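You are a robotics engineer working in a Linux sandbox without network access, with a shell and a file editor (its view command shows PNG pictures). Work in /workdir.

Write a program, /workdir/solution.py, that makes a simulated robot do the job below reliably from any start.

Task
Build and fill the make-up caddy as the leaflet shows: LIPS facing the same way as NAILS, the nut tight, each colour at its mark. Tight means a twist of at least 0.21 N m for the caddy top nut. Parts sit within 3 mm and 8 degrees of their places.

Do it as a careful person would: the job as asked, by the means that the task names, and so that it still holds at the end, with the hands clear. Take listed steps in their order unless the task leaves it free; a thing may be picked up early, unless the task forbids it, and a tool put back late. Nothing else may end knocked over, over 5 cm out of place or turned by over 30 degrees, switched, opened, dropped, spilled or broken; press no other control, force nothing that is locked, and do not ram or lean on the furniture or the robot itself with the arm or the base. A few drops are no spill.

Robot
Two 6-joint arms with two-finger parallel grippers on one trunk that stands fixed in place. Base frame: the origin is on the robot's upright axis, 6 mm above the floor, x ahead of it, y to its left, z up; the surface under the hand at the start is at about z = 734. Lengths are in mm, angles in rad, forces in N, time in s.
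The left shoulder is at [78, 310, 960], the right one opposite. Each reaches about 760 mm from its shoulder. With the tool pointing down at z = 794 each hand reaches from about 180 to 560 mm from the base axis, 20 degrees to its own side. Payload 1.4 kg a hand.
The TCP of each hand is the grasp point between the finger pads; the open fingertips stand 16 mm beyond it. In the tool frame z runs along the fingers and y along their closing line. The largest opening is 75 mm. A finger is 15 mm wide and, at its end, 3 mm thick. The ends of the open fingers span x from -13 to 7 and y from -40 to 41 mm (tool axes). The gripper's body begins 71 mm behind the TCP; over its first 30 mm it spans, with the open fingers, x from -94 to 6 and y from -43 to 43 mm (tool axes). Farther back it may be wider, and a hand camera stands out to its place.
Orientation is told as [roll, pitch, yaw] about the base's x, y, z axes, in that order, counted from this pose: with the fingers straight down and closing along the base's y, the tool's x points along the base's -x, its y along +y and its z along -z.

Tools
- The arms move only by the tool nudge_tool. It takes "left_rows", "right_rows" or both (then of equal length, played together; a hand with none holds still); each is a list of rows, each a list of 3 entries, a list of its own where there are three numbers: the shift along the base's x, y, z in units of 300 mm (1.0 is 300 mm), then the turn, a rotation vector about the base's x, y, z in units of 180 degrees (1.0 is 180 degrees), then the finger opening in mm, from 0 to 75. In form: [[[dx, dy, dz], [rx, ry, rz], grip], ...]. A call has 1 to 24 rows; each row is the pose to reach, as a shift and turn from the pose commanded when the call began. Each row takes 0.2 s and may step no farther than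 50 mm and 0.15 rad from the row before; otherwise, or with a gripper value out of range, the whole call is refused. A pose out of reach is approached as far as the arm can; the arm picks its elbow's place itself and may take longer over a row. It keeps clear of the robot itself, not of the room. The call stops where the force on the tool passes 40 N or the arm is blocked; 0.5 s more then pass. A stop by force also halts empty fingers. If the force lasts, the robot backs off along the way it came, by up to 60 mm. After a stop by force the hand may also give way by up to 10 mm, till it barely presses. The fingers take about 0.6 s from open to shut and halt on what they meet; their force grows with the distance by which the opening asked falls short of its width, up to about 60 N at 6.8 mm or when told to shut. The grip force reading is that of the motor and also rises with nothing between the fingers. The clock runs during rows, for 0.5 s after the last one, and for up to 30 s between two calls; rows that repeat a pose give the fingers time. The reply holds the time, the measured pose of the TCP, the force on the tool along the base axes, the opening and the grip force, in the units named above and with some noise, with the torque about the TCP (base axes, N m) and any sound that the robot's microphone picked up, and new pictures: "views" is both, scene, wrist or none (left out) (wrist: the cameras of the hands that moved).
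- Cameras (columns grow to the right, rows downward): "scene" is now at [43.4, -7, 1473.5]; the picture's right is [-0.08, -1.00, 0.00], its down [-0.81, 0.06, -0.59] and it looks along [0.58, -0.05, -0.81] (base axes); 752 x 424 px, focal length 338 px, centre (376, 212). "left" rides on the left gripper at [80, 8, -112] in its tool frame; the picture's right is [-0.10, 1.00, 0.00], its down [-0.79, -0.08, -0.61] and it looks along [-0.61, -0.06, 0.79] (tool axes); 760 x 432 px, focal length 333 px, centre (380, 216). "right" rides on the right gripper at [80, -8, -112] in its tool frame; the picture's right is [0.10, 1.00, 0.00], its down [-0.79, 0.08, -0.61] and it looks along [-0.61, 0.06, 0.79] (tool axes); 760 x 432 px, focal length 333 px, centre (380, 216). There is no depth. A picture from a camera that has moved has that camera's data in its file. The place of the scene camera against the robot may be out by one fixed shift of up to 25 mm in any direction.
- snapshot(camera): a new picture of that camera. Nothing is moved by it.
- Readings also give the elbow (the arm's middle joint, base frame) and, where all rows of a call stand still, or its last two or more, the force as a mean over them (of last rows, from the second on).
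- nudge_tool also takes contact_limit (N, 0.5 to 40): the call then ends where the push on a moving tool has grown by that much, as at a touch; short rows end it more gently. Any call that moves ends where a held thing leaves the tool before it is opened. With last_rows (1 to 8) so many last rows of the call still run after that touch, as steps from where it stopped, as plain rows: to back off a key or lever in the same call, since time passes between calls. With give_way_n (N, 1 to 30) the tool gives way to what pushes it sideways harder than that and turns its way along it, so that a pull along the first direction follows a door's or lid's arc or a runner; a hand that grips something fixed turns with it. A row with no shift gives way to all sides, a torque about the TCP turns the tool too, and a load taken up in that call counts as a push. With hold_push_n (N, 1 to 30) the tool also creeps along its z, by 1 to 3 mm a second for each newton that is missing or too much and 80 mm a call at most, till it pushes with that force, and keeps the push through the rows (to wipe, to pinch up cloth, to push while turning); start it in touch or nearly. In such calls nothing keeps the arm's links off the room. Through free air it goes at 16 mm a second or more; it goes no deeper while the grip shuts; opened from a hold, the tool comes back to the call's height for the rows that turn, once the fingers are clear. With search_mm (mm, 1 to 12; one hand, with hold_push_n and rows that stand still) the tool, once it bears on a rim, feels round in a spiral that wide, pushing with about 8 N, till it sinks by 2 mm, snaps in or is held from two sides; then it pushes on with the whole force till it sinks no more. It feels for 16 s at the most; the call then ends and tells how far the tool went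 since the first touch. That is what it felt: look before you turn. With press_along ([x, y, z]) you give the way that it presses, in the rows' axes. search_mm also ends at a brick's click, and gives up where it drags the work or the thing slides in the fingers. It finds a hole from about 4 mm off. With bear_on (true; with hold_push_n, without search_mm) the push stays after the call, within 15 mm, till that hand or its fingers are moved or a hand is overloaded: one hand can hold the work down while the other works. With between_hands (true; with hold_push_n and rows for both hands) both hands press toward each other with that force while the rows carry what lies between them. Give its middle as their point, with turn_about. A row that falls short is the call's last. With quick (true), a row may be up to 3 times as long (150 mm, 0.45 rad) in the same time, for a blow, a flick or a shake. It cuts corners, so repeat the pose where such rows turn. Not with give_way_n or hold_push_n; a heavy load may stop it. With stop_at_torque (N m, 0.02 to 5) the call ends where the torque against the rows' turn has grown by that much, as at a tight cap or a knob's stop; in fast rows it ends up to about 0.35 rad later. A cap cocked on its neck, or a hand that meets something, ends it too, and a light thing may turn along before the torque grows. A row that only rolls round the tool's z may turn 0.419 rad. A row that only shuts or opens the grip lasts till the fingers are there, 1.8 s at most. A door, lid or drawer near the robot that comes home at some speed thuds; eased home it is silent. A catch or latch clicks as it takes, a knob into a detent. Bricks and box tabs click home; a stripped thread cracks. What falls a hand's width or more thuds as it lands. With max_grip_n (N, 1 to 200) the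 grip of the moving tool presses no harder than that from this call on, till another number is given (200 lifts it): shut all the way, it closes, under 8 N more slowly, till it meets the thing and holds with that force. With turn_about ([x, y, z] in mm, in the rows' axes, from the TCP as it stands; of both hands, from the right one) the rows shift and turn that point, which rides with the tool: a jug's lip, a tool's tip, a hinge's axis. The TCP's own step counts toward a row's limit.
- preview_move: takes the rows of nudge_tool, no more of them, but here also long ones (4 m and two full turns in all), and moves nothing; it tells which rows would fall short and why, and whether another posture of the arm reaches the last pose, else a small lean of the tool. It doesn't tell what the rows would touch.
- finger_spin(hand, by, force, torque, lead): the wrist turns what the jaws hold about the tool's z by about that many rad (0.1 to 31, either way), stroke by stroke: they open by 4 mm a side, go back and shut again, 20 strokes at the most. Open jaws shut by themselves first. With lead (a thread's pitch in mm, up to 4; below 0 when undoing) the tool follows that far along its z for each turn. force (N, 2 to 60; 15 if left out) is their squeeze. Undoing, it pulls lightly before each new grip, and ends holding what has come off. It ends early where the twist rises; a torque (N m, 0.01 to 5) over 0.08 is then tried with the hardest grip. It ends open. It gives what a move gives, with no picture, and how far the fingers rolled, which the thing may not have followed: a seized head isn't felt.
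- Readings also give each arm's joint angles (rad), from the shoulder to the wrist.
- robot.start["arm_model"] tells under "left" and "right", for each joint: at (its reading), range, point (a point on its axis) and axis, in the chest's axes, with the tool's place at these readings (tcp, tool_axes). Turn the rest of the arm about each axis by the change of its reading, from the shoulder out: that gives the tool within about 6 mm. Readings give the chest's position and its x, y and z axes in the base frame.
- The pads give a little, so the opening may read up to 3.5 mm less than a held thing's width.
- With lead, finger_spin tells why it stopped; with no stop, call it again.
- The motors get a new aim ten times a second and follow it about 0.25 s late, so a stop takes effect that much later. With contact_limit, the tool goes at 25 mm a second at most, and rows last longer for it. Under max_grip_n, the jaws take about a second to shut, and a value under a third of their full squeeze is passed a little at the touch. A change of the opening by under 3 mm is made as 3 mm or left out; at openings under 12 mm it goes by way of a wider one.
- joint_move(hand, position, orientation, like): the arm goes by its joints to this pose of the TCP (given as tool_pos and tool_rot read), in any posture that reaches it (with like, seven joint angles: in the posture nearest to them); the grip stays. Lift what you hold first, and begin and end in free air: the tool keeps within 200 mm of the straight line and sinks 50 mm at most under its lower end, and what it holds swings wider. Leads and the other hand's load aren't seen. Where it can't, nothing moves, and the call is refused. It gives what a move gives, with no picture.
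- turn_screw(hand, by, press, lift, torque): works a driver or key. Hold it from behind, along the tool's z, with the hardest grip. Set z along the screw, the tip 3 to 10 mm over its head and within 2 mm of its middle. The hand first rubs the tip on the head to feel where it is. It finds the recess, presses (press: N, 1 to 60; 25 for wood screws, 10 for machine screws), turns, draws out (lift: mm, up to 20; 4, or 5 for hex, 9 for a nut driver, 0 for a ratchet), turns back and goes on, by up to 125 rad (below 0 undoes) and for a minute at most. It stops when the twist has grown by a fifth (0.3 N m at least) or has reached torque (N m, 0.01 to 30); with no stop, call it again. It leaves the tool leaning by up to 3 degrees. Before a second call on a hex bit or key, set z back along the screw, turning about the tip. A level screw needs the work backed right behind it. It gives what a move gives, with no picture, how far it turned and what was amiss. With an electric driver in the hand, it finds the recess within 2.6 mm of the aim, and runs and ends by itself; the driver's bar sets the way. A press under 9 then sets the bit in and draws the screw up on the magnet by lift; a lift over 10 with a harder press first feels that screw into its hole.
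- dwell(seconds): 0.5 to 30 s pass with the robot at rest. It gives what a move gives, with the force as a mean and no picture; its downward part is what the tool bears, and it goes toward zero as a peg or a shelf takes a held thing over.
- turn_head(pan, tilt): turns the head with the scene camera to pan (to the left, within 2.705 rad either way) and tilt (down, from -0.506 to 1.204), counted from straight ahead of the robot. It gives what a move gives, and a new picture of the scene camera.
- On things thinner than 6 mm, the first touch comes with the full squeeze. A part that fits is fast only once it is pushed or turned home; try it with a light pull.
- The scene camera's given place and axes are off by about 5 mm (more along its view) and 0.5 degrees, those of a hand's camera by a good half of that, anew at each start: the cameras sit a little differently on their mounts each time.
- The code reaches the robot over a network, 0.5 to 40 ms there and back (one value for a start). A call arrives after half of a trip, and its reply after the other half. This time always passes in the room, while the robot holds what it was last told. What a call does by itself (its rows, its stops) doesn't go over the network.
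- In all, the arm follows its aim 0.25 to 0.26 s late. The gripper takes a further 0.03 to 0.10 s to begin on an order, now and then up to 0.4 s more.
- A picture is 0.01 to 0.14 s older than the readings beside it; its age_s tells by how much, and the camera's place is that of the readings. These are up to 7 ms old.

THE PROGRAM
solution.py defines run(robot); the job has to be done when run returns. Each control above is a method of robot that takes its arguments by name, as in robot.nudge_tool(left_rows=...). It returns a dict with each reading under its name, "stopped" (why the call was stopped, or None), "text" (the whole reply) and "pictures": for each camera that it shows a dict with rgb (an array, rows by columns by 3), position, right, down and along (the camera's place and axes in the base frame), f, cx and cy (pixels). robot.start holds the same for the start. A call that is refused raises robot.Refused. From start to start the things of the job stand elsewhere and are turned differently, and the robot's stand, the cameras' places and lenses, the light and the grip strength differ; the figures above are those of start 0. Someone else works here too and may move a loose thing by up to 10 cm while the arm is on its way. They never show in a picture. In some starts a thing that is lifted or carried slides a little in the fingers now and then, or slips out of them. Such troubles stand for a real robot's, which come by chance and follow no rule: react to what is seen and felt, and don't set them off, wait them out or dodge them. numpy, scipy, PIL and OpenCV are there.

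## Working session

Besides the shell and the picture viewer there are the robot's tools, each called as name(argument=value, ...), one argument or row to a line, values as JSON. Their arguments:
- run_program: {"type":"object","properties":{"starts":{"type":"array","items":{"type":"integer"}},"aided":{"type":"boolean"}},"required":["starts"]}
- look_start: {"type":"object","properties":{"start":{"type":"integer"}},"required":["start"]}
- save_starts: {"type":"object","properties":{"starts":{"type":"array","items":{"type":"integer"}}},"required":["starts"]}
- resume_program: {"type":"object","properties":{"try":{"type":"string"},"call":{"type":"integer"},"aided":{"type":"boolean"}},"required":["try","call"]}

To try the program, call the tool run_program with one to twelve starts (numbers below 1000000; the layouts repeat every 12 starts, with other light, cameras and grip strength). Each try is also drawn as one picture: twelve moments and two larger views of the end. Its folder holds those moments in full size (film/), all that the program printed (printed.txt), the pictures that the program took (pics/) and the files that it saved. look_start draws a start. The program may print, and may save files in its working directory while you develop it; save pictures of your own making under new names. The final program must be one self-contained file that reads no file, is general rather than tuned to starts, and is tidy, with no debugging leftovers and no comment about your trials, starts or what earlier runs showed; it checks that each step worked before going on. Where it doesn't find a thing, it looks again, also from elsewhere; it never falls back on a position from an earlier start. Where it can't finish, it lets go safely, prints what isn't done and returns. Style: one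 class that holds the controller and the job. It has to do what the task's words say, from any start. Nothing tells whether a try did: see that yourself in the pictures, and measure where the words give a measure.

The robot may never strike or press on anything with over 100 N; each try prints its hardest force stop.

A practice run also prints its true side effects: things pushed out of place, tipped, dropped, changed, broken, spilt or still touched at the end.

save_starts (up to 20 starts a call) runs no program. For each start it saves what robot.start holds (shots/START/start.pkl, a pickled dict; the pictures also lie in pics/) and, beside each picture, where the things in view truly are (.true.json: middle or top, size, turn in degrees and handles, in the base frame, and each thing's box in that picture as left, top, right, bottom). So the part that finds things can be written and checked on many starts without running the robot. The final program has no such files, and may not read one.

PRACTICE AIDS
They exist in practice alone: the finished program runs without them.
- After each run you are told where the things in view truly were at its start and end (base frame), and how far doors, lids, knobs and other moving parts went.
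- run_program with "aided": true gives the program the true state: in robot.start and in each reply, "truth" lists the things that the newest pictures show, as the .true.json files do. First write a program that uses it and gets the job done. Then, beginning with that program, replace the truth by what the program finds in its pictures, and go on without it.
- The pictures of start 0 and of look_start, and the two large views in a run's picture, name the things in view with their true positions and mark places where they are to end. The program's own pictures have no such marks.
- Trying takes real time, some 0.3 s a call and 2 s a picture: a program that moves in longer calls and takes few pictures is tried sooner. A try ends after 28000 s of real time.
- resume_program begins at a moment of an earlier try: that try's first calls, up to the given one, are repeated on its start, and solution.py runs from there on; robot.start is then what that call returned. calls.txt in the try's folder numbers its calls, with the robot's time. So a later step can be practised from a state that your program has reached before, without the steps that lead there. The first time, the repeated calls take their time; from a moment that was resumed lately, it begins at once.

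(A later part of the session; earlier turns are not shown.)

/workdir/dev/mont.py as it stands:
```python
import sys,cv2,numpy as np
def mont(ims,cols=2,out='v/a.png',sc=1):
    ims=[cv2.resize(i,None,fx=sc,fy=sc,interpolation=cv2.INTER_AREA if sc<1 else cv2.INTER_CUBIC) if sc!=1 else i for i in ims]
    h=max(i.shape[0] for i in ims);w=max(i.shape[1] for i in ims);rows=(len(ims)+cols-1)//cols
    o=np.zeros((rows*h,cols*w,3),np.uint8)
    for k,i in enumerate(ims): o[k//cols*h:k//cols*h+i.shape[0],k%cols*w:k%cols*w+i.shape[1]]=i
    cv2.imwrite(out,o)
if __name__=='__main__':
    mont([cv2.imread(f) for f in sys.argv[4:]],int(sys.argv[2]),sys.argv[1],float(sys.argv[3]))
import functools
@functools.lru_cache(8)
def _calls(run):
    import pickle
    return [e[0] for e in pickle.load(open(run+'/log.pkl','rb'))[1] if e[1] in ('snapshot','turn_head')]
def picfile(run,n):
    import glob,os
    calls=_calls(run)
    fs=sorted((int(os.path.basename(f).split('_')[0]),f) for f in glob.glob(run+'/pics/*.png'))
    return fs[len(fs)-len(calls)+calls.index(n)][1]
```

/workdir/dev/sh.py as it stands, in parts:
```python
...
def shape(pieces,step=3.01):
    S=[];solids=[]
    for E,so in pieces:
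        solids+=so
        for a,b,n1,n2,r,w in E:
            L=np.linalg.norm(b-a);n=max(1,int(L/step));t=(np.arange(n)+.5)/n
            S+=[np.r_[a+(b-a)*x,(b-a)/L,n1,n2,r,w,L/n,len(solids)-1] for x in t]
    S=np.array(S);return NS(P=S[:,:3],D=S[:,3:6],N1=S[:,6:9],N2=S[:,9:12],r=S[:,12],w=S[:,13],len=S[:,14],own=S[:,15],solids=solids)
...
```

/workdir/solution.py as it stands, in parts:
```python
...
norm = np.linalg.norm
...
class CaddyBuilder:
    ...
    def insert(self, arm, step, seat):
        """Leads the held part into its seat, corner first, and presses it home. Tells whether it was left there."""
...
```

run_program(
  starts=[147,148,149,150,151,152,153,154,155,156,157,158],
  aided=false,
)

```text
start 147: the program ran to its end; ended at 1416 s after 704 calls; force stops 0; side effects: none; picture: runs/044_start147/film.png
truly, at the start (base frame, mm): caddy base middle [494.0, -63.0, 804.0], turned -97.0 degrees; caddy divider middle [480.0, 280.0, 790.0], turned -93.0 degrees; caddy divider middle [515.0, 278.0, 790.0], turned -93.0 degrees; caddy divider middle [550.0, 276.0, 790.0], turned -93.0 degrees; caddy divider middle [585.0, 275.0, 790.0], turned -93.0 degrees; teal nail varnish middle [555.0, -355.0, 785.0], turned -82.0 degrees; yellow nail varnish middle [555.0, -255.0, 785.0], turned -102.0 degrees; blue nail varnish middle [605.0, -405.0, 785.0], turned -75.0 degrees; green nail varnish middle [605.0, -305.0, 785.0], turned -95.0 degrees; caddy top tier middle [683.0, 308.0, 769.0], turned -43.0 degrees; beige square lipstick middle [480.0, -329.0, 785.0], turned -90.0 degrees; pink square lipstick middle [420.0, -394.0, 785.0], turned -90.0 degrees; orange square lipstick middle [480.0, -264.0, 785.0], turned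 -90.0 degrees; red square lipstick middle [420.0, -329.0, 785.0], turned -90.0 degrees; purple square lipstick middle [480.0, -394.0, 785.0], turned -90.0 degrees; brown square lipstick middle [420.0, -264.0, 785.0], turned -90.0 degrees
truly, at the end (base frame, mm): caddy base middle [333.0, 19.0, 804.0], turned -67.0 degrees; caddy divider middle [353.0, -27.0, 793.0], turned -67.0 degrees; caddy divider middle [314.0, 65.0, 793.0], turned 113.0 degrees; caddy divider middle [380.0, 38.0, 793.0], turned 23.0 degrees; caddy divider middle [287.0, 0.0, 793.0], turned -157.0 degrees; teal nail varnish middle [244.0, 58.0, 788.0], turned 23.0 degrees; yellow nail varnish middle [298.0, -72.0, 788.0], turned -66.0 degrees; blue nail varnish middle [369.0, 110.0, 788.0], turned 23.0 degrees; green nail varnish middle [423.0, -20.0, 788.0], turned -67.0 degrees; caddy top tier middle [333.0, 19.0, 845.0], turned -68.0 degrees; beige square lipstick middle [291.0, 45.0, 878.0], turned 22.0 degrees; pink square lipstick middle [306.0, 8.0, 878.0], turned 23.0 degrees; orange square lipstick middle [322.0, -29.0, 878.0], turned -158.0 degrees; red square lipstick middle [345.0, 67.0, 878.0], turned 112.0 degrees; purple square lipstick middle [360.0, 30.0, 878.0], turned 21.0 degrees; brown square lipstick middle [375.0, -7.0, 878.0], turned -68.0 degrees
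The caddy is built and filled.

start 148: the program ran to its end; ended at 1464 s after 722 calls; force stops 0; side effects: none; picture: runs/044_start148/film.png
truly, at the start (base frame, mm): caddy base middle [505.0, -37.0, 811.0], turned -107.0 degrees; caddy divider middle [406.0, 276.0, 797.0], turned -83.0 degrees; caddy divider middle [441.0, 280.0, 797.0], turned -83.0 degrees; caddy divider middle [476.0, 284.0, 797.0], turned -83.0 degrees; caddy divider middle [511.0, 288.0, 797.0], turned -83.0 degrees; teal nail varnish middle [632.0, -347.0, 792.0], turned -77.0 degrees; yellow nail varnish middle [623.0, -247.0, 792.0], turned -97.0 degrees; blue nail varnish middle [686.0, -392.0, 792.0], turned -70.0 degrees; green nail varnish middle [677.0, -293.0, 792.0], turned -90.0 degrees; caddy top tier middle [622.0, 367.0, 776.0], turned 28.0 degrees; beige square lipstick middle [555.0, -329.0, 792.0], turned -85.0 degrees; pink square lipstick middle [501.0, -399.0, 792.0], turned -85.0 degrees; orange square lipstick middle [549.0, -264.0, 792.0], turned -85.0 degrees; red square lipstick middle [495.0, -334.0, 792.0], turned -85.0 degrees; purple square lipstick middle [561.0, -394.0, 792.0], turned -85.0 degrees; brown square lipstick middle [489.0, -270.0, 792.0], turned -85.0 degrees
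truly, at the end (base frame, mm): caddy base middle [344.0, -20.0, 811.0], turned -62.0 degrees; caddy divider middle [368.0, -64.0, 800.0], turned -62.0 degrees; caddy divider middle [320.0, 24.0, 800.0], turned 118.0 degrees; caddy divider middle [388.0, 4.0, 800.0], turned 28.0 degrees; caddy divider middle [300.0, -43.0, 800.0], turned -152.0 degrees; teal nail varnish middle [251.0, 10.0, 795.0], turned 28.0 degrees; yellow nail varnish middle [317.0, -113.0, 795.0], turned -152.0 degrees; blue nail varnish middle [371.0, 73.0, 795.0], turned -62.0 degrees; green nail varnish middle [436.0, -50.0, 795.0], turned -62.0 degrees; caddy top tier middle [344.0, -20.0, 851.0], turned -61.0 degrees; beige square lipstick middle [299.0, 0.0, 885.0], turned 30.0 degrees; pink square lipstick middle [318.0, -34.0, 884.0], turned -60.0 degrees; orange square lipstick middle [338.0, -70.0, 884.0], turned -60.0 degrees; red square lipstick middle [350.0, 29.0, 885.0], turned 29.0 degrees; purple square lipstick middle [369.0, -6.0, 884.0], turned -62.0 degrees; brown square lipstick middle [389.0, -42.0, 884.0], turned -61.0 degrees
The caddy is built and filled.

start 149: the program ran to its end; ended at 1541 s after 754 calls; force stops 0; side effects: none; picture: runs/044_start149/film.png
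truly, at the start (base frame, mm): caddy base middle [476.0, 43.0, 795.0], turned 135.0 degrees; caddy divider middle [434.0, 359.0, 781.0], turned -88.0 degrees; caddy divider middle [469.0, 360.0, 781.0], turned -88.0 degrees; caddy divider middle [504.0, 362.0, 781.0], turned -88.0 degrees; caddy divider middle [539.0, 363.0, 781.0], turned -88.0 degrees; teal nail varnish middle [608.0, -267.0, 776.0], turned -79.0 degrees; yellow nail varnish middle [603.0, -167.0, 776.0], turned -99.0 degrees; blue nail varnish middle [660.0, -315.0, 776.0], turned -72.0 degrees; green nail varnish middle [655.0, -215.0, 776.0], turned -92.0 degrees; caddy top tier middle [628.0, 403.0, 760.0], turned 57.0 degrees; beige square lipstick middle [532.0, -246.0, 776.0], turned -87.0 degrees; pink square lipstick middle [475.0, -314.0, 776.0], turned -87.0 degrees; orange square lipstick middle [528.0, -181.0, 776.0], turned -87.0 degrees; red square lipstick middle [472.0, -249.0, 776.0], turned -87.0 degrees; purple square lipstick middle [535.0, -311.0, 776.0], turned -87.0 degrees; brown square lipstick middle [469.0, -184.0, 776.0], turned -87.0 degrees
truly, at the end (base frame, mm): caddy base middle [342.0, 34.0, 795.0], turned 44.0 degrees; caddy divider middle [378.0, 68.0, 784.0], turned 43.0 degrees; caddy divider middle [306.0, -1.0, 784.0], turned -136.0 degrees; caddy divider middle [307.0, 70.0, 784.0], turned 133.0 degrees; caddy divider middle [377.0, -2.0, 784.0], turned -47.0 degrees; teal nail varnish middle [338.0, -64.0, 779.0], turned -46.0 degrees; yellow nail varnish middle [440.0, 32.0, 779.0], turned -137.0 degrees; blue nail varnish middle [244.0, 34.0, 779.0], turned 45.0 degrees; green nail varnish middle [345.0, 131.0, 779.0], turned -47.0 degrees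; caddy top tier middle [342.0, 34.0, 836.0], turned 45.0 degrees; beige square lipstick middle [334.0, -15.0, 869.0], turned -45.0 degrees; pink square lipstick middle [362.0, 13.0, 869.0], turned 136.0 degrees; orange square lipstick middle [390.0, 42.0, 868.0], turned -135.0 degrees; red square lipstick middle [293.0, 27.0, 869.0], turned -45.0 degrees; purple square lipstick middle [322.0, 55.0, 869.0], turned 134.0 degrees; brown square lipstick middle [350.0, 82.0, 868.0], turned -45.0 degrees
The caddy is built and filled.

start 150: the program ran to its end; ended at 1400 s after 695 calls; force stops 0; side effects: none; picture: runs/044_start150/film.png
truly, at the start (base frame, mm): caddy base middle [544.0, -52.0, 803.0], turned -106.0 degrees; caddy divider middle [465.0, 296.0, 789.0], turned -93.0 degrees; caddy divider middle [500.0, 295.0, 789.0], turned -93.0 degrees; caddy divider middle [535.0, 293.0, 789.0], turned -93.0 degrees; caddy divider middle [570.0, 291.0, 789.0], turned -93.0 degrees; teal nail varnish middle [572.0, -353.0, 784.0], turned -78.0 degrees; yellow nail varnish middle [565.0, -253.0, 784.0], turned -98.0 degrees; blue nail varnish middle [625.0, -399.0, 784.0], turned -71.0 degrees; green nail varnish middle [618.0, -299.0, 784.0], turned -91.0 degrees; caddy top tier middle [684.0, 343.0, 768.0], turned -120.0 degrees; beige square lipstick middle [495.0, -333.0, 784.0], turned -86.0 degrees; pink square lipstick middle [440.0, -402.0, 784.0], turned -86.0 degrees; orange square lipstick middle [491.0, -268.0, 784.0], turned -86.0 degrees; red square lipstick middle [435.0, -337.0, 784.0], turned -86.0 degrees; purple square lipstick middle [500.0, -398.0, 784.0], turned -86.0 degrees; brown square lipstick middle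 [431.0, -272.0, 784.0], turned -86.0 degrees
truly, at the end (base frame, mm): caddy base middle [330.0, 29.0, 803.0], turned -62.0 degrees; caddy divider middle [353.0, -15.0, 792.0], turned -62.0 degrees; caddy divider middle [307.0, 74.0, 792.0], turned 118.0 degrees; caddy divider middle [374.0, 52.0, 792.0], turned 28.0 degrees; caddy divider middle [285.0, 6.0, 792.0], turned -153.0 degrees; teal nail varnish middle [237.0, 59.0, 787.0], turned 116.0 degrees; yellow nail varnish middle [302.0, -65.0, 787.0], turned -63.0 degrees; blue nail varnish middle [358.0, 122.0, 787.0], turned 29.0 degrees; green nail varnish middle [422.0, -2.0, 787.0], turned -63.0 degrees; caddy top tier middle [330.0, 29.0, 844.0], turned -62.0 degrees; beige square lipstick middle [286.0, 51.0, 877.0], turned 118.0 degrees; pink square lipstick middle [304.0, 15.0, 877.0], turned -62.0 degrees; orange square lipstick middle [322.0, -20.0, 877.0], turned -153.0 degrees; red square lipstick middle [337.0, 78.0, 877.0], turned 117.0 degrees; purple square lipstick middle [355.0, 42.0, 877.0], turned 27.0 degrees; brown square lipstick middle [375.0, 6.0, 877.0], turned -62.0 degrees
The caddy is built and filled.

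start 151: the program ran to its end; ended at 1406 s after 693 calls; force stops 0; side effects: none; picture: runs/044_start151/film.png
truly, at the start (base frame, mm): caddy base middle [539.0, -39.0, 795.0], turned 28.0 degrees; caddy divider middle [387.0, 303.0, 782.0], turned -83.0 degrees; caddy divider middle [422.0, 307.0, 782.0], turned -83.0 degrees; caddy divider middle [457.0, 311.0, 782.0], turned -83.0 degrees; caddy divider middle [491.0, 316.0, 782.0], turned -83.0 degrees; teal nail varnish middle [598.0, -332.0, 776.0], turned -74.0 degrees; yellow nail varnish middle [584.0, -233.0, 776.0], turned -94.0 degrees; blue nail varnish middle [654.0, -375.0, 776.0], turned -67.0 degrees; green nail varnish middle [640.0, -276.0, 776.0], turned -87.0 degrees; caddy top tier middle [582.0, 344.0, 760.0], turned -146.0 degrees; beige square lipstick middle [520.0, -318.0, 776.0], turned -82.0 degrees; pink square lipstick middle [469.0, -390.0, 776.0], turned -82.0 degrees; orange square lipstick middle [511.0, -253.0, 776.0], turned -82.0 degrees; red square lipstick middle [461.0, -326.0, 776.0], turned -82.0 degrees; purple square lipstick middle [529.0, -382.0, 776.0], turned -82.0 degrees; brown square lipstick middle [452.0, -261.0, 776.0], turned -82.0 degrees
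truly, at the end (base frame, mm): caddy base middle [328.0, 7.0, 795.0], turned 40.0 degrees; caddy divider middle [366.0, 39.0, 785.0], turned 40.0 degrees; caddy divider middle [290.0, -26.0, 785.0], turned -140.0 degrees; caddy divider middle [295.0, 45.0, 785.0], turned 130.0 degrees; caddy divider middle [360.0, -31.0, 785.0], turned -50.0 degrees; teal nail varnish middle [318.0, -91.0, 779.0], turned -50.0 degrees; yellow nail varnish middle [425.0, -1.0, 779.0], turned -50.0 degrees; blue nail varnish middle [230.0, 13.0, 779.0], turned 39.0 degrees; green nail varnish middle [338.0, 104.0, 779.0], turned -50.0 degrees; caddy top tier middle [328.0, 7.0, 836.0], turned 41.0 degrees; beige square lipstick middle [317.0, -41.0, 869.0], turned 43.0 degrees; pink square lipstick middle [347.0, -15.0, 869.0], turned 133.0 degrees; orange square lipstick middle [377.0, 12.0, 869.0], turned -138.0 degrees; red square lipstick middle [279.0, 2.0, 869.0], turned -49.0 degrees; purple square lipstick middle [308.0, 29.0, 869.0], turned 131.0 degrees; brown square lipstick middle [339.0, 56.0, 869.0], turned -49.0 degrees
The caddy is built and filled.

start 152: the program ran to its end; ended at 1770 s after 826 calls; force stops 0; side effects: none; picture: runs/044_start152/film.png
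truly, at the start (base frame, mm): caddy base middle [484.0, -96.0, 795.0], turned 124.0 degrees; caddy divider middle [442.0, 240.0, 782.0], turned -88.0 degrees; caddy divider middle [477.0, 241.0, 782.0], turned -88.0 degrees; caddy divider middle [512.0, 243.0, 782.0], turned -88.0 degrees; caddy divider middle [547.0, 244.0, 782.0], turned -88.0 degrees; teal nail varnish middle [605.0, -402.0, 776.0], turned -83.0 degrees; yellow nail varnish middle [607.0, -302.0, 776.0], turned -103.0 degrees; blue nail varnish middle [654.0, -453.0, 776.0], turned -76.0 degrees; green nail varnish middle [656.0, -353.0, 776.0], turned -96.0 degrees; caddy top tier middle [692.0, 198.0, 760.0], turned -179.0 degrees; beige square lipstick middle [531.0, -376.0, 776.0], turned -91.0 degrees; pink square lipstick middle [469.0, -439.0, 776.0], turned -91.0 degrees; orange square lipstick middle [532.0, -311.0, 776.0], turned -91.0 degrees; red square lipstick middle [471.0, -374.0, 776.0], turned -91.0 degrees; purple square lipstick middle [529.0, -441.0, 776.0], turned -91.0 degrees; brown square lipstick middle [472.0, -309.0, 776.0], turned -91.0 degrees
truly, at the end (base frame, mm): caddy base middle [299.0, -1.0, 795.0], turned 107.0 degrees; caddy divider middle [285.0, 47.0, 785.0], turned 107.0 degrees; caddy divider middle [314.0, -49.0, 785.0], turned -74.0 degrees; caddy divider middle [251.0, -15.0, 785.0], turned -163.0 degrees; caddy divider middle [347.0, 14.0, 785.0], turned 17.0 degrees; teal nail varnish middle [384.0, -48.0, 779.0], turned 17.0 degrees; yellow nail varnish middle [345.0, 86.0, 779.0], turned -73.0 degrees; blue nail varnish middle [255.0, -88.0, 779.0], turned 17.0 degrees; green nail varnish middle [213.0, 46.0, 779.0], turned 17.0 degrees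; caddy top tier middle [299.0, -1.0, 836.0], turned 107.0 degrees; beige square lipstick middle [339.0, -31.0, 869.0], turned 107.0 degrees; pink square lipstick middle [327.0, 7.0, 869.0], turned 17.0 degrees; orange square lipstick middle [316.0, 45.0, 869.0], turned 17.0 degrees; red square lipstick middle [282.0, -47.0, 869.0], turned 106.0 degrees; purple square lipstick middle [271.0, -9.0, 869.0], turned 17.0 degrees; brown square lipstick middle [259.0, 30.0, 869.0], turned 106.0 degrees
The caddy is built and filled.

start 153: the program ran to its end; ended at 1387 s after 677 calls; force stops 0; side effects: none; picture: runs/044_start153/film.png
truly, at the start (base frame, mm): caddy base middle [494.0, -59.0, 811.0], turned 109.0 degrees; caddy divider middle [343.0, 286.0, 798.0], turned -69.0 degrees; caddy divider middle [376.0, 299.0, 798.0], turned -69.0 degrees; caddy divider middle [408.0, 312.0, 798.0], turned -69.0 degrees; caddy divider middle [441.0, 324.0, 798.0], turned -69.0 degrees; teal nail varnish middle [643.0, -309.0, 792.0], turned -70.0 degrees; yellow nail varnish middle [623.0, -211.0, 792.0], turned -90.0 degrees; blue nail varnish middle [702.0, -347.0, 792.0], turned -63.0 degrees; green nail varnish middle [682.0, -249.0, 792.0], turned -83.0 degrees; caddy top tier middle [574.0, 205.0, 775.0], turned 14.0 degrees; beige square lipstick middle [565.0, -299.0, 792.0], turned -78.0 degrees; pink square lipstick middle [519.0, -375.0, 792.0], turned -78.0 degrees; orange square lipstick middle [551.0, -236.0, 792.0], turned -78.0 degrees; red square lipstick middle [506.0, -312.0, 792.0], turned -78.0 degrees; purple square lipstick middle [578.0, -363.0, 792.0], turned -78.0 degrees; brown square lipstick middle [493.0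, -248.0, 792.0], turned -78.0 degrees
truly, at the end (base frame, mm): caddy base middle [326.0, -15.0, 811.0], turned 32.0 degrees; caddy divider middle [368.0, 12.0, 800.0], turned 32.0 degrees; caddy divider middle [284.0, -41.0, 801.0], turned -148.0 degrees; caddy divider middle [299.0, 28.0, 801.0], turned 122.0 degrees; caddy divider middle [353.0, -57.0, 801.0], turned -58.0 degrees; teal nail varnish middle [303.0, -110.0, 795.0], turned 33.0 degrees; yellow nail varnish middle [422.0, -35.0, 795.0], turned -148.0 degrees; blue nail varnish middle [230.0, 5.0, 795.0], turned 33.0 degrees; green nail varnish middle [348.0, 80.0, 795.0], turned -57.0 degrees; caddy top tier middle [326.0, -14.0, 852.0], turned 32.0 degrees; beige square lipstick middle [308.0, -59.0, 885.0], turned 33.0 degrees; pink square lipstick middle [342.0, -39.0, 885.0], turned 123.0 degrees; orange square lipstick middle [375.0, -18.0, 885.0], turned -58.0 degrees; red square lipstick middle [277.0, -10.0, 885.0], turned 32.0 degrees; purple square lipstick middle [310.0, 11.0, 885.0], turned 33.0 degrees; brown square lipstick middle [344.0, 31.0, 885.0], turned -58.0 degrees
The caddy is built and filled.

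start 154: the program ran to its end; ended at 1459 s after 719 calls; force stops 0; side effects: none; picture: runs/044_start154/film.png
truly, at the start (base frame, mm): caddy base middle [521.0, -185.0, 805.0], turned -1.0 degrees; caddy divider middle [441.0, 237.0, 792.0], turned -96.0 degrees; caddy divider middle [476.0, 234.0, 792.0], turned -96.0 degrees; caddy divider middle [510.0, 230.0, 792.0], turned -96.0 degrees; caddy divider middle [545.0, 227.0, 792.0], turned -96.0 degrees; teal nail varnish middle [542.0, -456.0, 786.0], turned -87.0 degrees; yellow nail varnish middle [551.0, -357.0, 786.0], turned -107.0 degrees; blue nail varnish middle [588.0, -510.0, 786.0], turned -80.0 degrees; green nail varnish middle [596.0, -411.0, 786.0], turned -100.0 degrees; caddy top tier middle [688.0, 189.0, 769.0], turned -178.0 degrees; beige square lipstick middle [469.0, -425.0, 786.0], turned -95.0 degrees; pink square lipstick middle [404.0, -484.0, 786.0], turned -95.0 degrees; orange square lipstick middle [475.0, -360.0, 786.0], turned -95.0 degrees; red square lipstick middle [410.0, -420.0, 786.0], turned -95.0 degrees; purple square lipstick middle [464.0, -490.0, 786.0], turned -95.0 degrees; brown square lipstick middle [415.0, -355.0, 786.0], turned -95.0 degrees
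truly, at the end (base frame, mm): caddy base middle [336.0, -44.0, 805.0], turned 118.0 degrees; caddy divider middle [313.0, 0.0, 795.0], turned 118.0 degrees; caddy divider middle [359.0, -89.0, 795.0], turned -63.0 degrees; caddy divider middle [292.0, -68.0, 795.0], turned -152.0 degrees; caddy divider middle [381.0, -21.0, 795.0], turned 28.0 degrees; teal nail varnish middle [428.0, -75.0, 789.0], turned -154.0 degrees; yellow nail varnish middle [364.0, 49.0, 789.0], turned -62.0 degrees; blue nail varnish middle [308.0, -138.0, 789.0], turned 29.0 degrees; green nail varnish middle [243.0, -15.0, 789.0], turned 28.0 degrees; caddy top tier middle [336.0, -45.0, 846.0], turned 117.0 degrees; beige square lipstick middle [380.0, -67.0, 879.0], turned 27.0 degrees; pink square lipstick middle [363.0, -32.0, 879.0], turned -63.0 degrees; orange square lipstick middle [344.0, 4.0, 879.0], turned 27.0 degrees; red square lipstick middle [329.0, -93.0, 879.0], turned 118.0 degrees; purple square lipstick middle [310.0, -57.0, 879.0], turned 27.0 degrees; brown square lipstick middle [292.0, -22.0, 879.0], turned 116.0 degrees
The caddy is built and filled.

start 155: the program ran to its end; ended at 1478 s after 715 calls; force stops 0; side effects: none; picture: runs/044_start155/film.png
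truly, at the start (base frame, mm): caddy base middle [508.0, 42.0, 795.0], turned -162.0 degrees; caddy divider middle [403.0, 356.0, 782.0], turned -85.0 degrees; caddy divider middle [438.0, 358.0, 782.0], turned -85.0 degrees; caddy divider middle [473.0, 361.0, 782.0], turned -85.0 degrees; caddy divider middle [508.0, 364.0, 782.0], turned -85.0 degrees; teal nail varnish middle [548.0, -287.0, 776.0], turned -79.0 degrees; yellow nail varnish middle [543.0, -187.0, 776.0], turned -99.0 degrees; blue nail varnish middle [600.0, -334.0, 776.0], turned -72.0 degrees; green nail varnish middle [595.0, -234.0, 776.0], turned -92.0 degrees; caddy top tier middle [603.0, 420.0, 760.0], turned 146.0 degrees; beige square lipstick middle [471.0, -266.0, 776.0], turned -87.0 degrees; pink square lipstick middle [415.0, -333.0, 776.0], turned -87.0 degrees; orange square lipstick middle [468.0, -201.0, 776.0], turned -87.0 degrees; red square lipstick middle [412.0, -269.0, 776.0], turned -87.0 degrees; purple square lipstick middle [475.0, -330.0, 776.0], turned -87.0 degrees; brown square lipstick middle [408.0, -204.0, 776.0], turned -87.0 degrees
truly, at the end (base frame, mm): caddy base middle [346.0, 24.0, 795.0], turned 24.0 degrees; caddy divider middle [392.0, 44.0, 785.0], turned 24.0 degrees; caddy divider middle [300.0, 4.0, 785.0], turned -156.0 degrees; caddy divider middle [326.0, 69.0, 785.0], turned 114.0 degrees; caddy divider middle [367.0, -22.0, 785.0], turned -66.0 degrees; teal nail varnish middle [311.0, -66.0, 779.0], turned 114.0 degrees; yellow nail varnish middle [438.0, -10.0, 779.0], turned -66.0 degrees; blue nail varnish middle [255.0, 57.0, 779.0], turned 26.0 degrees; green nail varnish middle [382.0, 114.0, 779.0], turned -66.0 degrees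; caddy top tier middle [346.0, 24.0, 836.0], turned 25.0 degrees; beige square lipstick middle [321.0, -18.0, 869.0], turned -66.0 degrees; pink square lipstick middle [357.0, -2.0, 869.0], turned 116.0 degrees; orange square lipstick middle [394.0, 14.0, 869.0], turned -65.0 degrees; red square lipstick middle [297.0, 33.0, 869.0], turned -66.0 degrees; purple square lipstick middle [334.0, 51.0, 869.0], turned 115.0 degrees; brown square lipstick middle [370.0, 67.0, 869.0], turned -65.0 degrees
The caddy is built and filled.

start 156: the program ran to its end; ended at 1456 s after 716 calls; force stops 0; side effects: none; picture: runs/044_start156/film.png
truly, at the start (base frame, mm): caddy base middle [544.0, -30.0, 803.0], turned -16.0 degrees; caddy divider middle [478.0, 287.0, 790.0], turned -93.0 degrees; caddy divider middle [513.0, 286.0, 790.0], turned -93.0 degrees; caddy divider middle [548.0, 284.0, 790.0], turned -93.0 degrees; caddy divider middle [583.0, 283.0, 790.0], turned -93.0 degrees; teal nail varnish middle [584.0, -369.0, 784.0], turned -83.0 degrees; yellow nail varnish middle [586.0, -269.0, 784.0], turned -103.0 degrees; blue nail varnish middle [633.0, -420.0, 784.0], turned -76.0 degrees; green nail varnish middle [635.0, -320.0, 784.0], turned -96.0 degrees; caddy top tier middle [720.0, 246.0, 768.0], turned 9.0 degrees; beige square lipstick middle [510.0, -342.0, 784.0], turned -91.0 degrees; pink square lipstick middle [448.0, -406.0, 784.0], turned -91.0 degrees; orange square lipstick middle [511.0, -277.0, 784.0], turned -91.0 degrees; red square lipstick middle [450.0, -341.0, 784.0], turned -91.0 degrees; purple square lipstick middle [508.0, -407.0, 784.0], turned -91.0 degrees; brown square lipstick middle [451.0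, -276.0, 784.0], turned -91.0 degrees
truly, at the end (base frame, mm): caddy base middle [332.0, 28.0, 803.0], turned -57.0 degrees; caddy divider middle [359.0, -15.0, 793.0], turned -57.0 degrees; caddy divider middle [305.0, 70.0, 793.0], turned 123.0 degrees; caddy divider middle [373.0, 55.0, 793.0], turned 33.0 degrees; caddy divider middle [289.0, 1.0, 793.0], turned -147.0 degrees; teal nail varnish middle [237.0, 50.0, 787.0], turned 33.0 degrees; yellow nail varnish middle [312.0, -67.0, 787.0], turned -147.0 degrees; blue nail varnish middle [351.0, 123.0, 787.0], turned 34.0 degrees; green nail varnish middle [427.0, 5.0, 787.0], turned -149.0 degrees; caddy top tier middle [332.0, 27.0, 844.0], turned -57.0 degrees; beige square lipstick middle [286.0, 45.0, 877.0], turned 122.0 degrees; pink square lipstick middle [307.0, 12.0, 877.0], turned 32.0 degrees; orange square lipstick middle [329.0, -22.0, 877.0], turned -148.0 degrees; red square lipstick middle [334.0, 76.0, 877.0], turned 121.0 degrees; purple square lipstick middle [356.0, 43.0, 877.0], turned 32.0 degrees; brown square lipstick middle [378.0, 9.0, 877.0], turned -147.0 degrees
The caddy is built and filled.

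start 157: the program ran to its end; ended at 1505 s after 730 calls; force stops 0; side effects: none; picture: runs/044_start157/film.png
truly, at the start (base frame, mm): caddy base middle [490.0, -249.0, 804.0], turned -79.0 degrees; caddy divider middle [450.0, 95.0, 790.0], turned -101.0 degrees; caddy divider middle [484.0, 88.0, 790.0], turned -101.0 degrees; caddy divider middle [519.0, 81.0, 790.0], turned -101.0 degrees; caddy divider middle [553.0, 75.0, 790.0], turned -101.0 degrees; teal nail varnish middle [446.0, -558.0, 785.0], turned -100.0 degrees; yellow nail varnish middle [478.0, -463.0, 785.0], turned -120.0 degrees; blue nail varnish middle [478.0, -621.0, 785.0], turned -93.0 degrees; green nail varnish middle [510.0, -527.0, 785.0], turned -113.0 degrees; caddy top tier middle [667.0, 134.0, 768.0], turned 110.0 degrees; beige square lipstick middle [383.0, -511.0, 785.0], turned -108.0 degrees; pink square lipstick middle [306.0, -553.0, 785.0], turned -108.0 degrees; orange square lipstick middle [404.0, -449.0, 785.0], turned -108.0 degrees; red square lipstick middle [326.0, -492.0, 785.0], turned -108.0 degrees; purple square lipstick middle [363.0, -572.0, 785.0], turned -108.0 degrees; brown square lipstick middle [347.0, -430.0, 785.0], turned -108.0 degrees
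truly, at the end (base frame, mm): caddy base middle [345.0, -196.0, 804.0], turned -33.0 degrees; caddy divider middle [387.0, -223.0, 793.0], turned -33.0 degrees; caddy divider middle [303.0, -169.0, 793.0], turned 147.0 degrees; caddy divider middle [372.0, -154.0, 793.0], turned 57.0 degrees; caddy divider middle [317.0, -238.0, 793.0], turned -123.0 degrees; teal nail varnish middle [248.0, -215.0, 788.0], turned -33.0 degrees; yellow nail varnish middle [366.0, -291.0, 788.0], turned 147.0 degrees; blue nail varnish middle [323.0, -100.0, 788.0], turned -33.0 degrees; green nail varnish middle [441.0, -177.0, 788.0], turned 147.0 degrees; caddy top tier middle [345.0, -196.0, 845.0], turned -33.0 degrees; beige square lipstick middle [296.0, -199.0, 878.0], turned -120.0 degrees; pink square lipstick middle [329.0, -220.0, 878.0], turned 57.0 degrees; orange square lipstick middle [364.0, -242.0, 878.0], turned -33.0 degrees; red square lipstick middle [327.0, -150.0, 878.0], turned -33.0 degrees; purple square lipstick middle [361.0, -171.0, 878.0], turned -33.0 degrees; brown square lipstick middle [395.0, -194.0, 878.0], turned -33.0 degrees
The caddy is built and filled.

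start 158: the program ran to its end; ended at 1461 s after 700 calls; force stops 0; side effects: none; picture: runs/044_start158/film.png
truly, at the start (base frame, mm): caddy base middle [492.0, 22.0, 808.0], turned -158.0 degrees; caddy divider middle [388.0, 367.0, 794.0], turned -84.0 degrees; caddy divider middle [423.0, 371.0, 794.0], turned -84.0 degrees; caddy divider middle [458.0, 374.0, 794.0], turned -84.0 degrees; caddy divider middle [493.0, 378.0, 794.0], turned -84.0 degrees; teal nail varnish middle [634.0, -260.0, 788.0], turned -76.0 degrees; yellow nail varnish middle [624.0, -160.0, 788.0], turned -96.0 degrees; blue nail varnish middle [688.0, -305.0, 788.0], turned -69.0 degrees; green nail varnish middle [679.0, -205.0, 788.0], turned -89.0 degrees; caddy top tier middle [580.0, 343.0, 772.0], turned -99.0 degrees; beige square lipstick middle [557.0, -242.0, 788.0], turned -84.0 degrees; pink square lipstick middle [503.0, -313.0, 788.0], turned -84.0 degrees; orange square lipstick middle [550.0, -178.0, 788.0], turned -84.0 degrees; red square lipstick middle [497.0, -248.0, 788.0], turned -84.0 degrees; purple square lipstick middle [563.0, -307.0, 788.0], turned -84.0 degrees; brown square lipstick middle [491.0, -184.0, 788.0], turned -84.0 degrees
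truly, at the end (base frame, mm): caddy base middle [324.0, 20.0, 808.0], turned -157.0 degrees; caddy divider middle [277.0, 1.0, 797.0], turned -157.0 degrees; caddy divider middle [370.0, 39.0, 797.0], turned 22.0 degrees; caddy divider middle [343.0, -27.0, 797.0], turned -68.0 degrees; caddy divider middle [305.0, 66.0, 797.0], turned 112.0 degrees; teal nail varnish middle [363.0, 109.0, 791.0], turned -65.0 degrees; yellow nail varnish middle [234.0, 56.0, 791.0], turned 23.0 degrees; blue nail varnish middle [414.0, -17.0, 791.0], turned 23.0 degrees; green nail varnish middle [285.0, -70.0, 791.0], turned 21.0 degrees; caddy top tier middle [324.0, 19.0, 848.0], turned -157.0 degrees; beige square lipstick middle [350.0, 61.0, 881.0], turned -66.0 degrees; pink square lipstick middle [313.0, 46.0, 881.0], turned 112.0 degrees; orange square lipstick middle [277.0, 30.0, 881.0], turned -66.0 degrees; red square lipstick middle [373.0, 8.0, 881.0], turned -67.0 degrees; purple square lipstick middle [336.0, -7.0, 881.0], turned 23.0 degrees; brown square lipstick middle [299.0, -24.0, 881.0], turned -68.0 degrees
The caddy is built and filled.
```

```bash
cd /workdir; cat > dev/ends.py <<'E'
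import numpy as np,sys
P=[(50,0,0,360),(-50,0,180,360),(0,50,90,360),(0,-50,-90,360),(-70,-68,0,90),(70,-68,0,90),(-70,68,0,90),(70,68,0,90),(0,0,0,360),(-40,-29,0,90),(0,-29,0,90),(40,-29,0,90),(-40,29,0,90),(0,29,0,90),(40,29,0,90)]
Zs=[-10.6]*4+[-16.1]*4+[40.7]+[73.8]*6
for line in sys.stdin:
    n,*v=line.split();v=np.array(v,float).reshape(16,4);b=v[0];a=np.radians(b[3]);R=np.array([[np.cos(a),-np.sin(a)],[np.sin(a),np.cos(a)]])
    d=[np.linalg.norm(np.r_[(p[:2]-b[:2])@R-q[:2],p[2]-b[2]-z]) for p,q,z in zip(v[1:],P,Zs)]
    t=[abs((p[3]-b[3]-q[2]+q[3]/2)%q[3]-q[3]/2) for p,q in zip(v[1:],P)]
    print(n,'worst mm %.1f (part %d)'%(max(d),np.argmax(d)),'worst deg',max(t))
E
python3 dev/ends.py <<'E'
147 333 19 804 -67 353 -27 793 -67 314 65 793 113 380 38 793 23 287 0 793 -157 244 58 788 23 298 -72 788 -66 369 110 788 23 423 -20 788 -67 333 19 845 -68 291 45 878 22 306 8 878 23 322 -29 878 -158 345 67 878 112 360 30 878 21 375 -7 878 -68
148 344 -20 811 -62 368 -64 800 -62 320 24 800 118 388 4 800 28 300 -43 800 -152 251 10 795 28 317 -113 795 -152 371 73 795 -62 436 -50 795 -62 344 -20 851 -61 299 0 885 30 318 -34 884 -60 338 -70 884 -60 350 29 885 29 369 -6 884 -62 389 -42 884 -61
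149 342 34 795 44 378 68 784 43 306 -1 784 -136 307 70 784 133 377 -2 784 -47 338 -64 779 -46 440 32 779 -137 244 34 779 45 345 131 779 -47 342 34 836 45 334 -15 869 -45 362 13 869 136 390 42 868 -135 293 27 869 -45 322 55 869 134 350 82 868 -45
150 330 29 803 -62 353 -15 792 -62 307 74 792 118 374 52 792 28 285 6 792 -153 237 59 787 116 302 -65 787 -63 358 122 787 29 422 -2 787 -63 330 29 844 -62 286 51 877 118 304 15 877 -62 322 -20 877 -153 337 78 877 117 355 42 877 27 375 6 877 -62
151 328 7 795 40 366 39 785 40 290 -26 785 -140 295 45 785 130 360 -31 785 -50 318 -91 779 -50 425 -1 779 -50 230 13 779 39 338 104 779 -50 328 7 836 41 317 -41 869 43 347 -15 869 133 377 12 869 -138 279 2 869 -49 308 29 869 131 339 56 869 -49
152 299 -1 795 107 285 47 785 107 314 -49 785 -74 251 -15 785 -163 347 14 785 17 384 -48 779 17 345 86 779 -73 255 -88 779 17 213 46 779 17 299 -1 836 107 339 -31 869 107 327 7 869 17 316 45 869 17 282 -47 869 106 271 -9 869 17 259 30 869 106
153 326 -15 811 32 368 12 800 32 284 -41 801 -148 299 28 801 122 353 -57 801 -58 303 -110 795 33 422 -35 795 -148 230 5 795 33 348 80 795 -57 326 -14 852 32 308 -59 885 33 342 -39 885 123 375 -18 885 -58 277 -10 885 32 310 11 885 33 344 31 885 -58
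154 336 -44 805 118 313 0 795 118 359 -89 795 -63 292 -68 795 -152 381 -21 795 28 428 -75 789 -154 364 49 789 -62 308 -138 789 29 243 -15 789 28 336 -45 846 117 380 -67 879 27 363 -32 879 -63 344 4 879 27 329 -93 879 118 310 -57 879 27 292 -22 879 116
155 346 24 795 24 392 44 785 24 300 4 785 -156 326 69 785 114 367 -22 785 -66 311 -66 779 114 438 -10 779 -66 255 57 779 26 382 114 779 -66 346 24 836 25 321 -18 869 -66 357 -2 869 116 394 14 869 -65 297 33 869 -66 334 51 869 115 370 67 869 -65
156 332 28 803 -57 359 -15 793 -57 305 70 793 123 373 55 793 33 289 1 793 -147 237 50 787 33 312 -67 787 -147 351 123 787 34 427 5 787 -149 332 27 844 -57 286 45 877 122 307 12 877 32 329 -22 877 -148 334 76 877 121 356 43 877 32 378 9 877 -147
157 345 -196 804 -33 387 -223 793 -33 303 -169 793 147 372 -154 793 57 317 -238 793 -123 248 -215 788 -33 366 -291 788 147 323 -100 788 -33 441 -177 788 147 345 -196 845 -33 296 -199 878 -120 329 -220 878 57 364 -242 878 -33 327 -150 878 -33 361 -171 878 -33 395 -194 878 -33
158 324 20 808 -157 277 1 797 -157 370 39 797 22 343 -27 797 -68 305 66 797 112 363 109 791 -65 234 56 791 23 414 -17 791 23 285 -70 791 21 324 19 848 -157 350 61 881 -66 313 46 881 112 277 30 881 -66 373 8 881 -67 336 -7 881 23 299 -24 881 -68
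E
python3 - <<'E'
import sys,cv2,glob
sys.path.insert(0,'dev')
from mont import *
ims=[]
for s in range(147,159):
    f=sorted(glob.glob(f'runs/044_start{s}/pics/*_left.png'))[-1]
    im=cv2.imread(f)[0:260,190:570].copy(); cv2.putText(im,str(s),(5,25),0,.8,(0,0,255),2); ims.append(im)
mont(ims,4,'v/a.png',1)
E
cmp solution.py dev/final_044.py && cmp solution.py runs/044_start158/solution.py && echo same
```

```text
147 worst mm 1.5 (part 4) worst deg 2.0
148 worst mm 1.8 (part 9) worst deg 2.0
149 worst mm 1.8 (part 5) worst deg 2.0
150 worst mm 1.4 (part 14) worst deg 2.0
151 worst mm 1.5 (part 11) worst deg 3.0
152 worst mm 1.5 (part 5) worst deg 1.0
153 worst mm 1.9 (part 9) worst deg 1.0
154 worst mm 2.1 (part 10) worst deg 2.0
155 worst mm 1.4 (part 4) worst deg 2.0
156 worst mm 1.5 (part 12) worst deg 2.0
157 worst mm 1.3 (part 11) worst deg 3.0
158 worst mm 2.2 (part 6) worst deg 2.0
same
```

View /workdir/v/a.png

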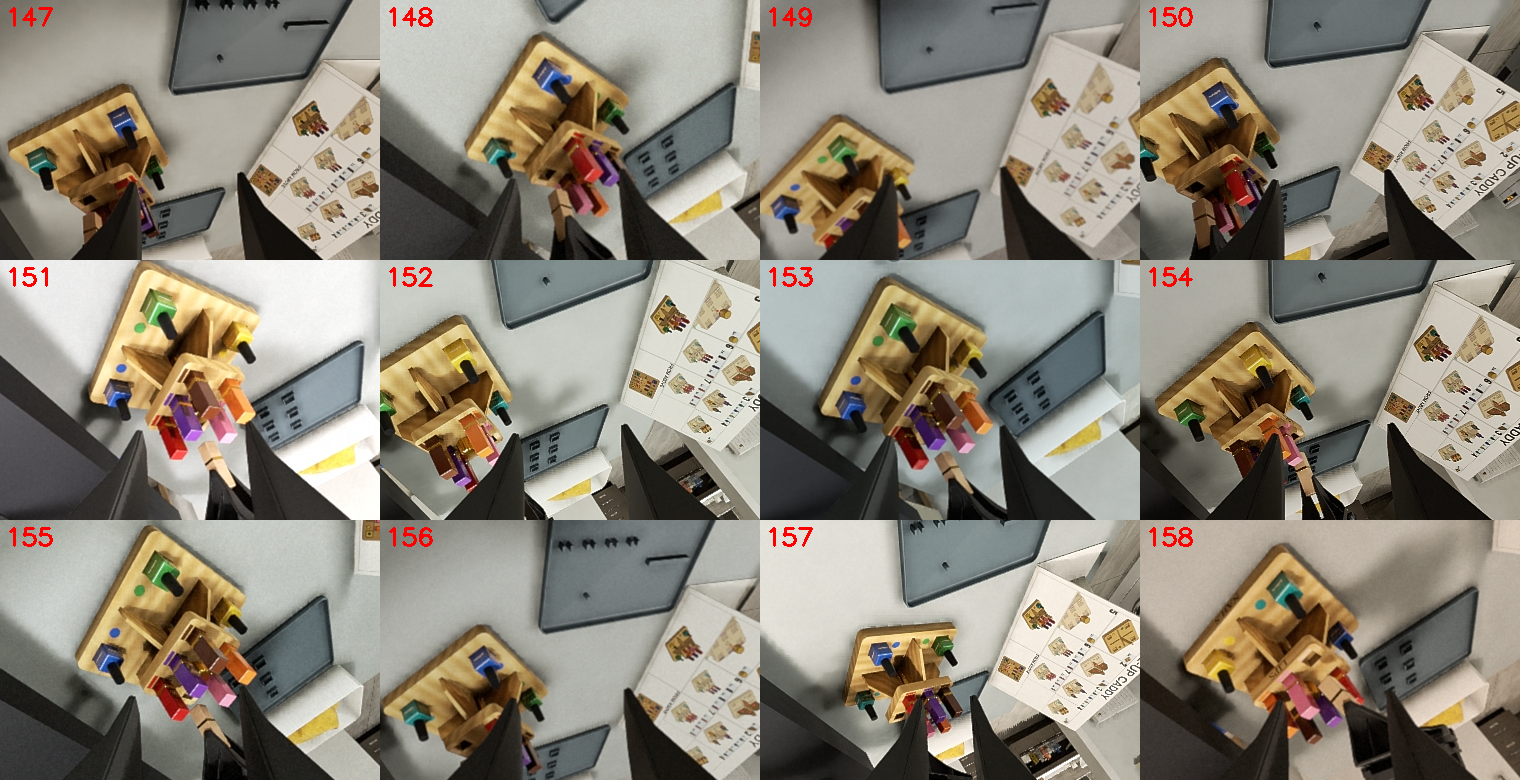

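View /workdir/runs/044_start152/film.png

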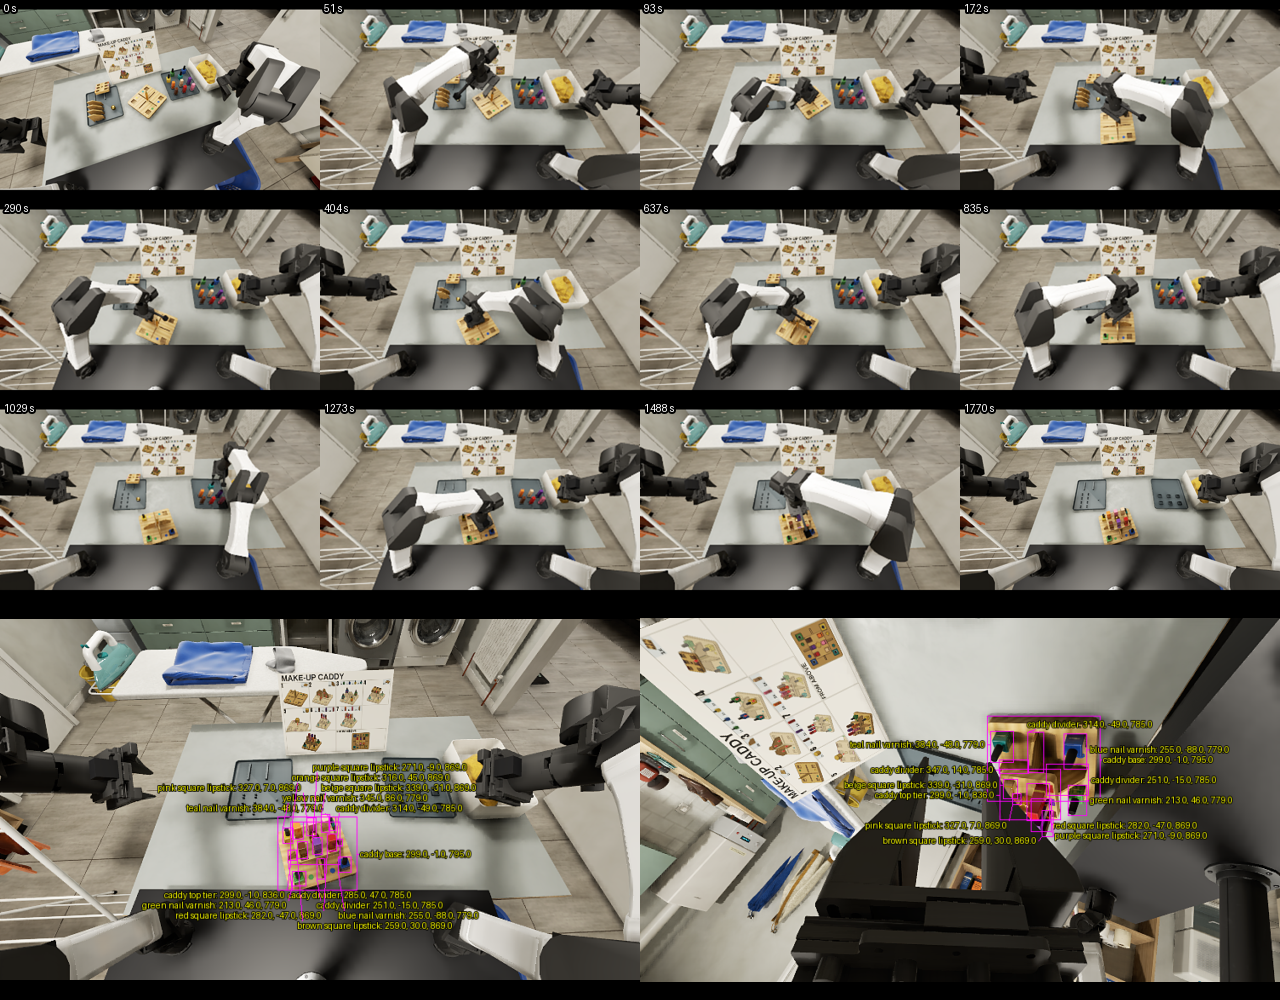

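```bash
cd /workdir; ls runs/044_start152/film; python3 - <<'E'
import sys,cv2,glob,json,numpy as np
sys.path.insert(0,'dev')
from mont import *
B={147:(333,19),148:(344,-20),149:(342,34),150:(330,29),151:(328,7),152:(299,-1),153:(326,-15),154:(336,-44),155:(346,24),156:(332,28),157:(345,-196),158:(324,20)}
ims=[]
for s,b in B.items():
    fs=sorted(glob.glob(f'runs/044_start{s}/film/*'))
    im=cv2.imread([f for f in fs if f.endswith(('png','jpg'))][11]); h,w=im.shape[:2]
    x=int(w/2-b[1]*.5*w/752); y=int(h*.6)
    r=int(62*w/752); im=cv2.resize(im[y-r:y+r,x-r:x+r],(340,340),interpolation=cv2.INTER_CUBIC); cv2.putText(im,str(s),(5,25),0,.8,(0,0,255),2); ims.append(im)
mont(ims,4,'v/a.png',1)
E
```

```text
00_0s.png
01_51s.png
02_93s.png
03_172s.png
04_290s.png
05_404s.png
06_637s.png
07_835s.png
08_1029s.png
09_1273s.png
10_1488s.png
11_1770s.png
```

View /workdir/v/a.png

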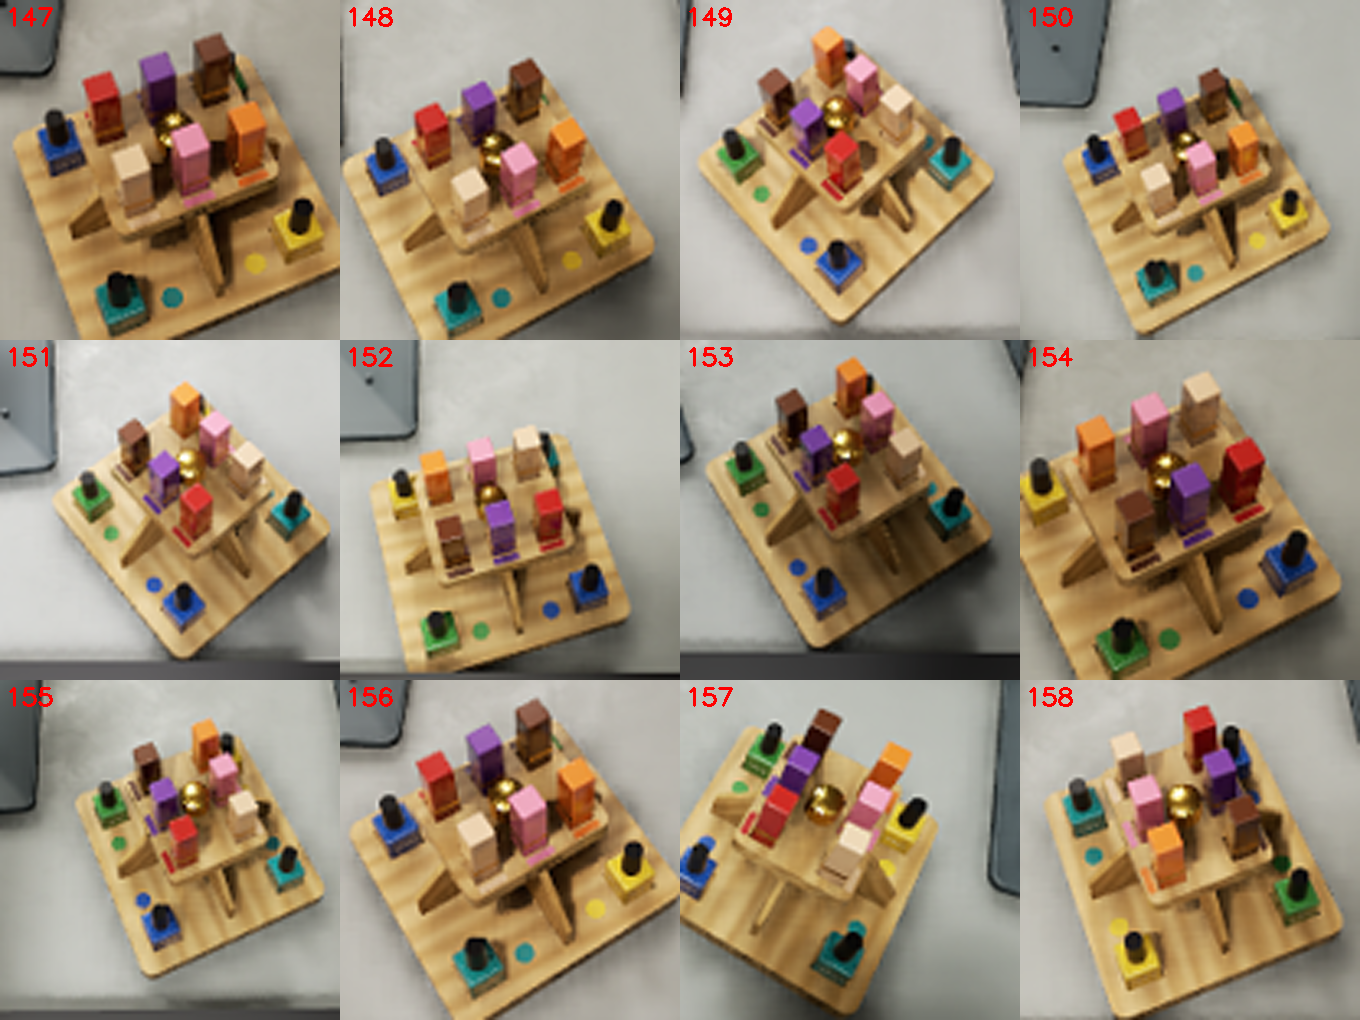

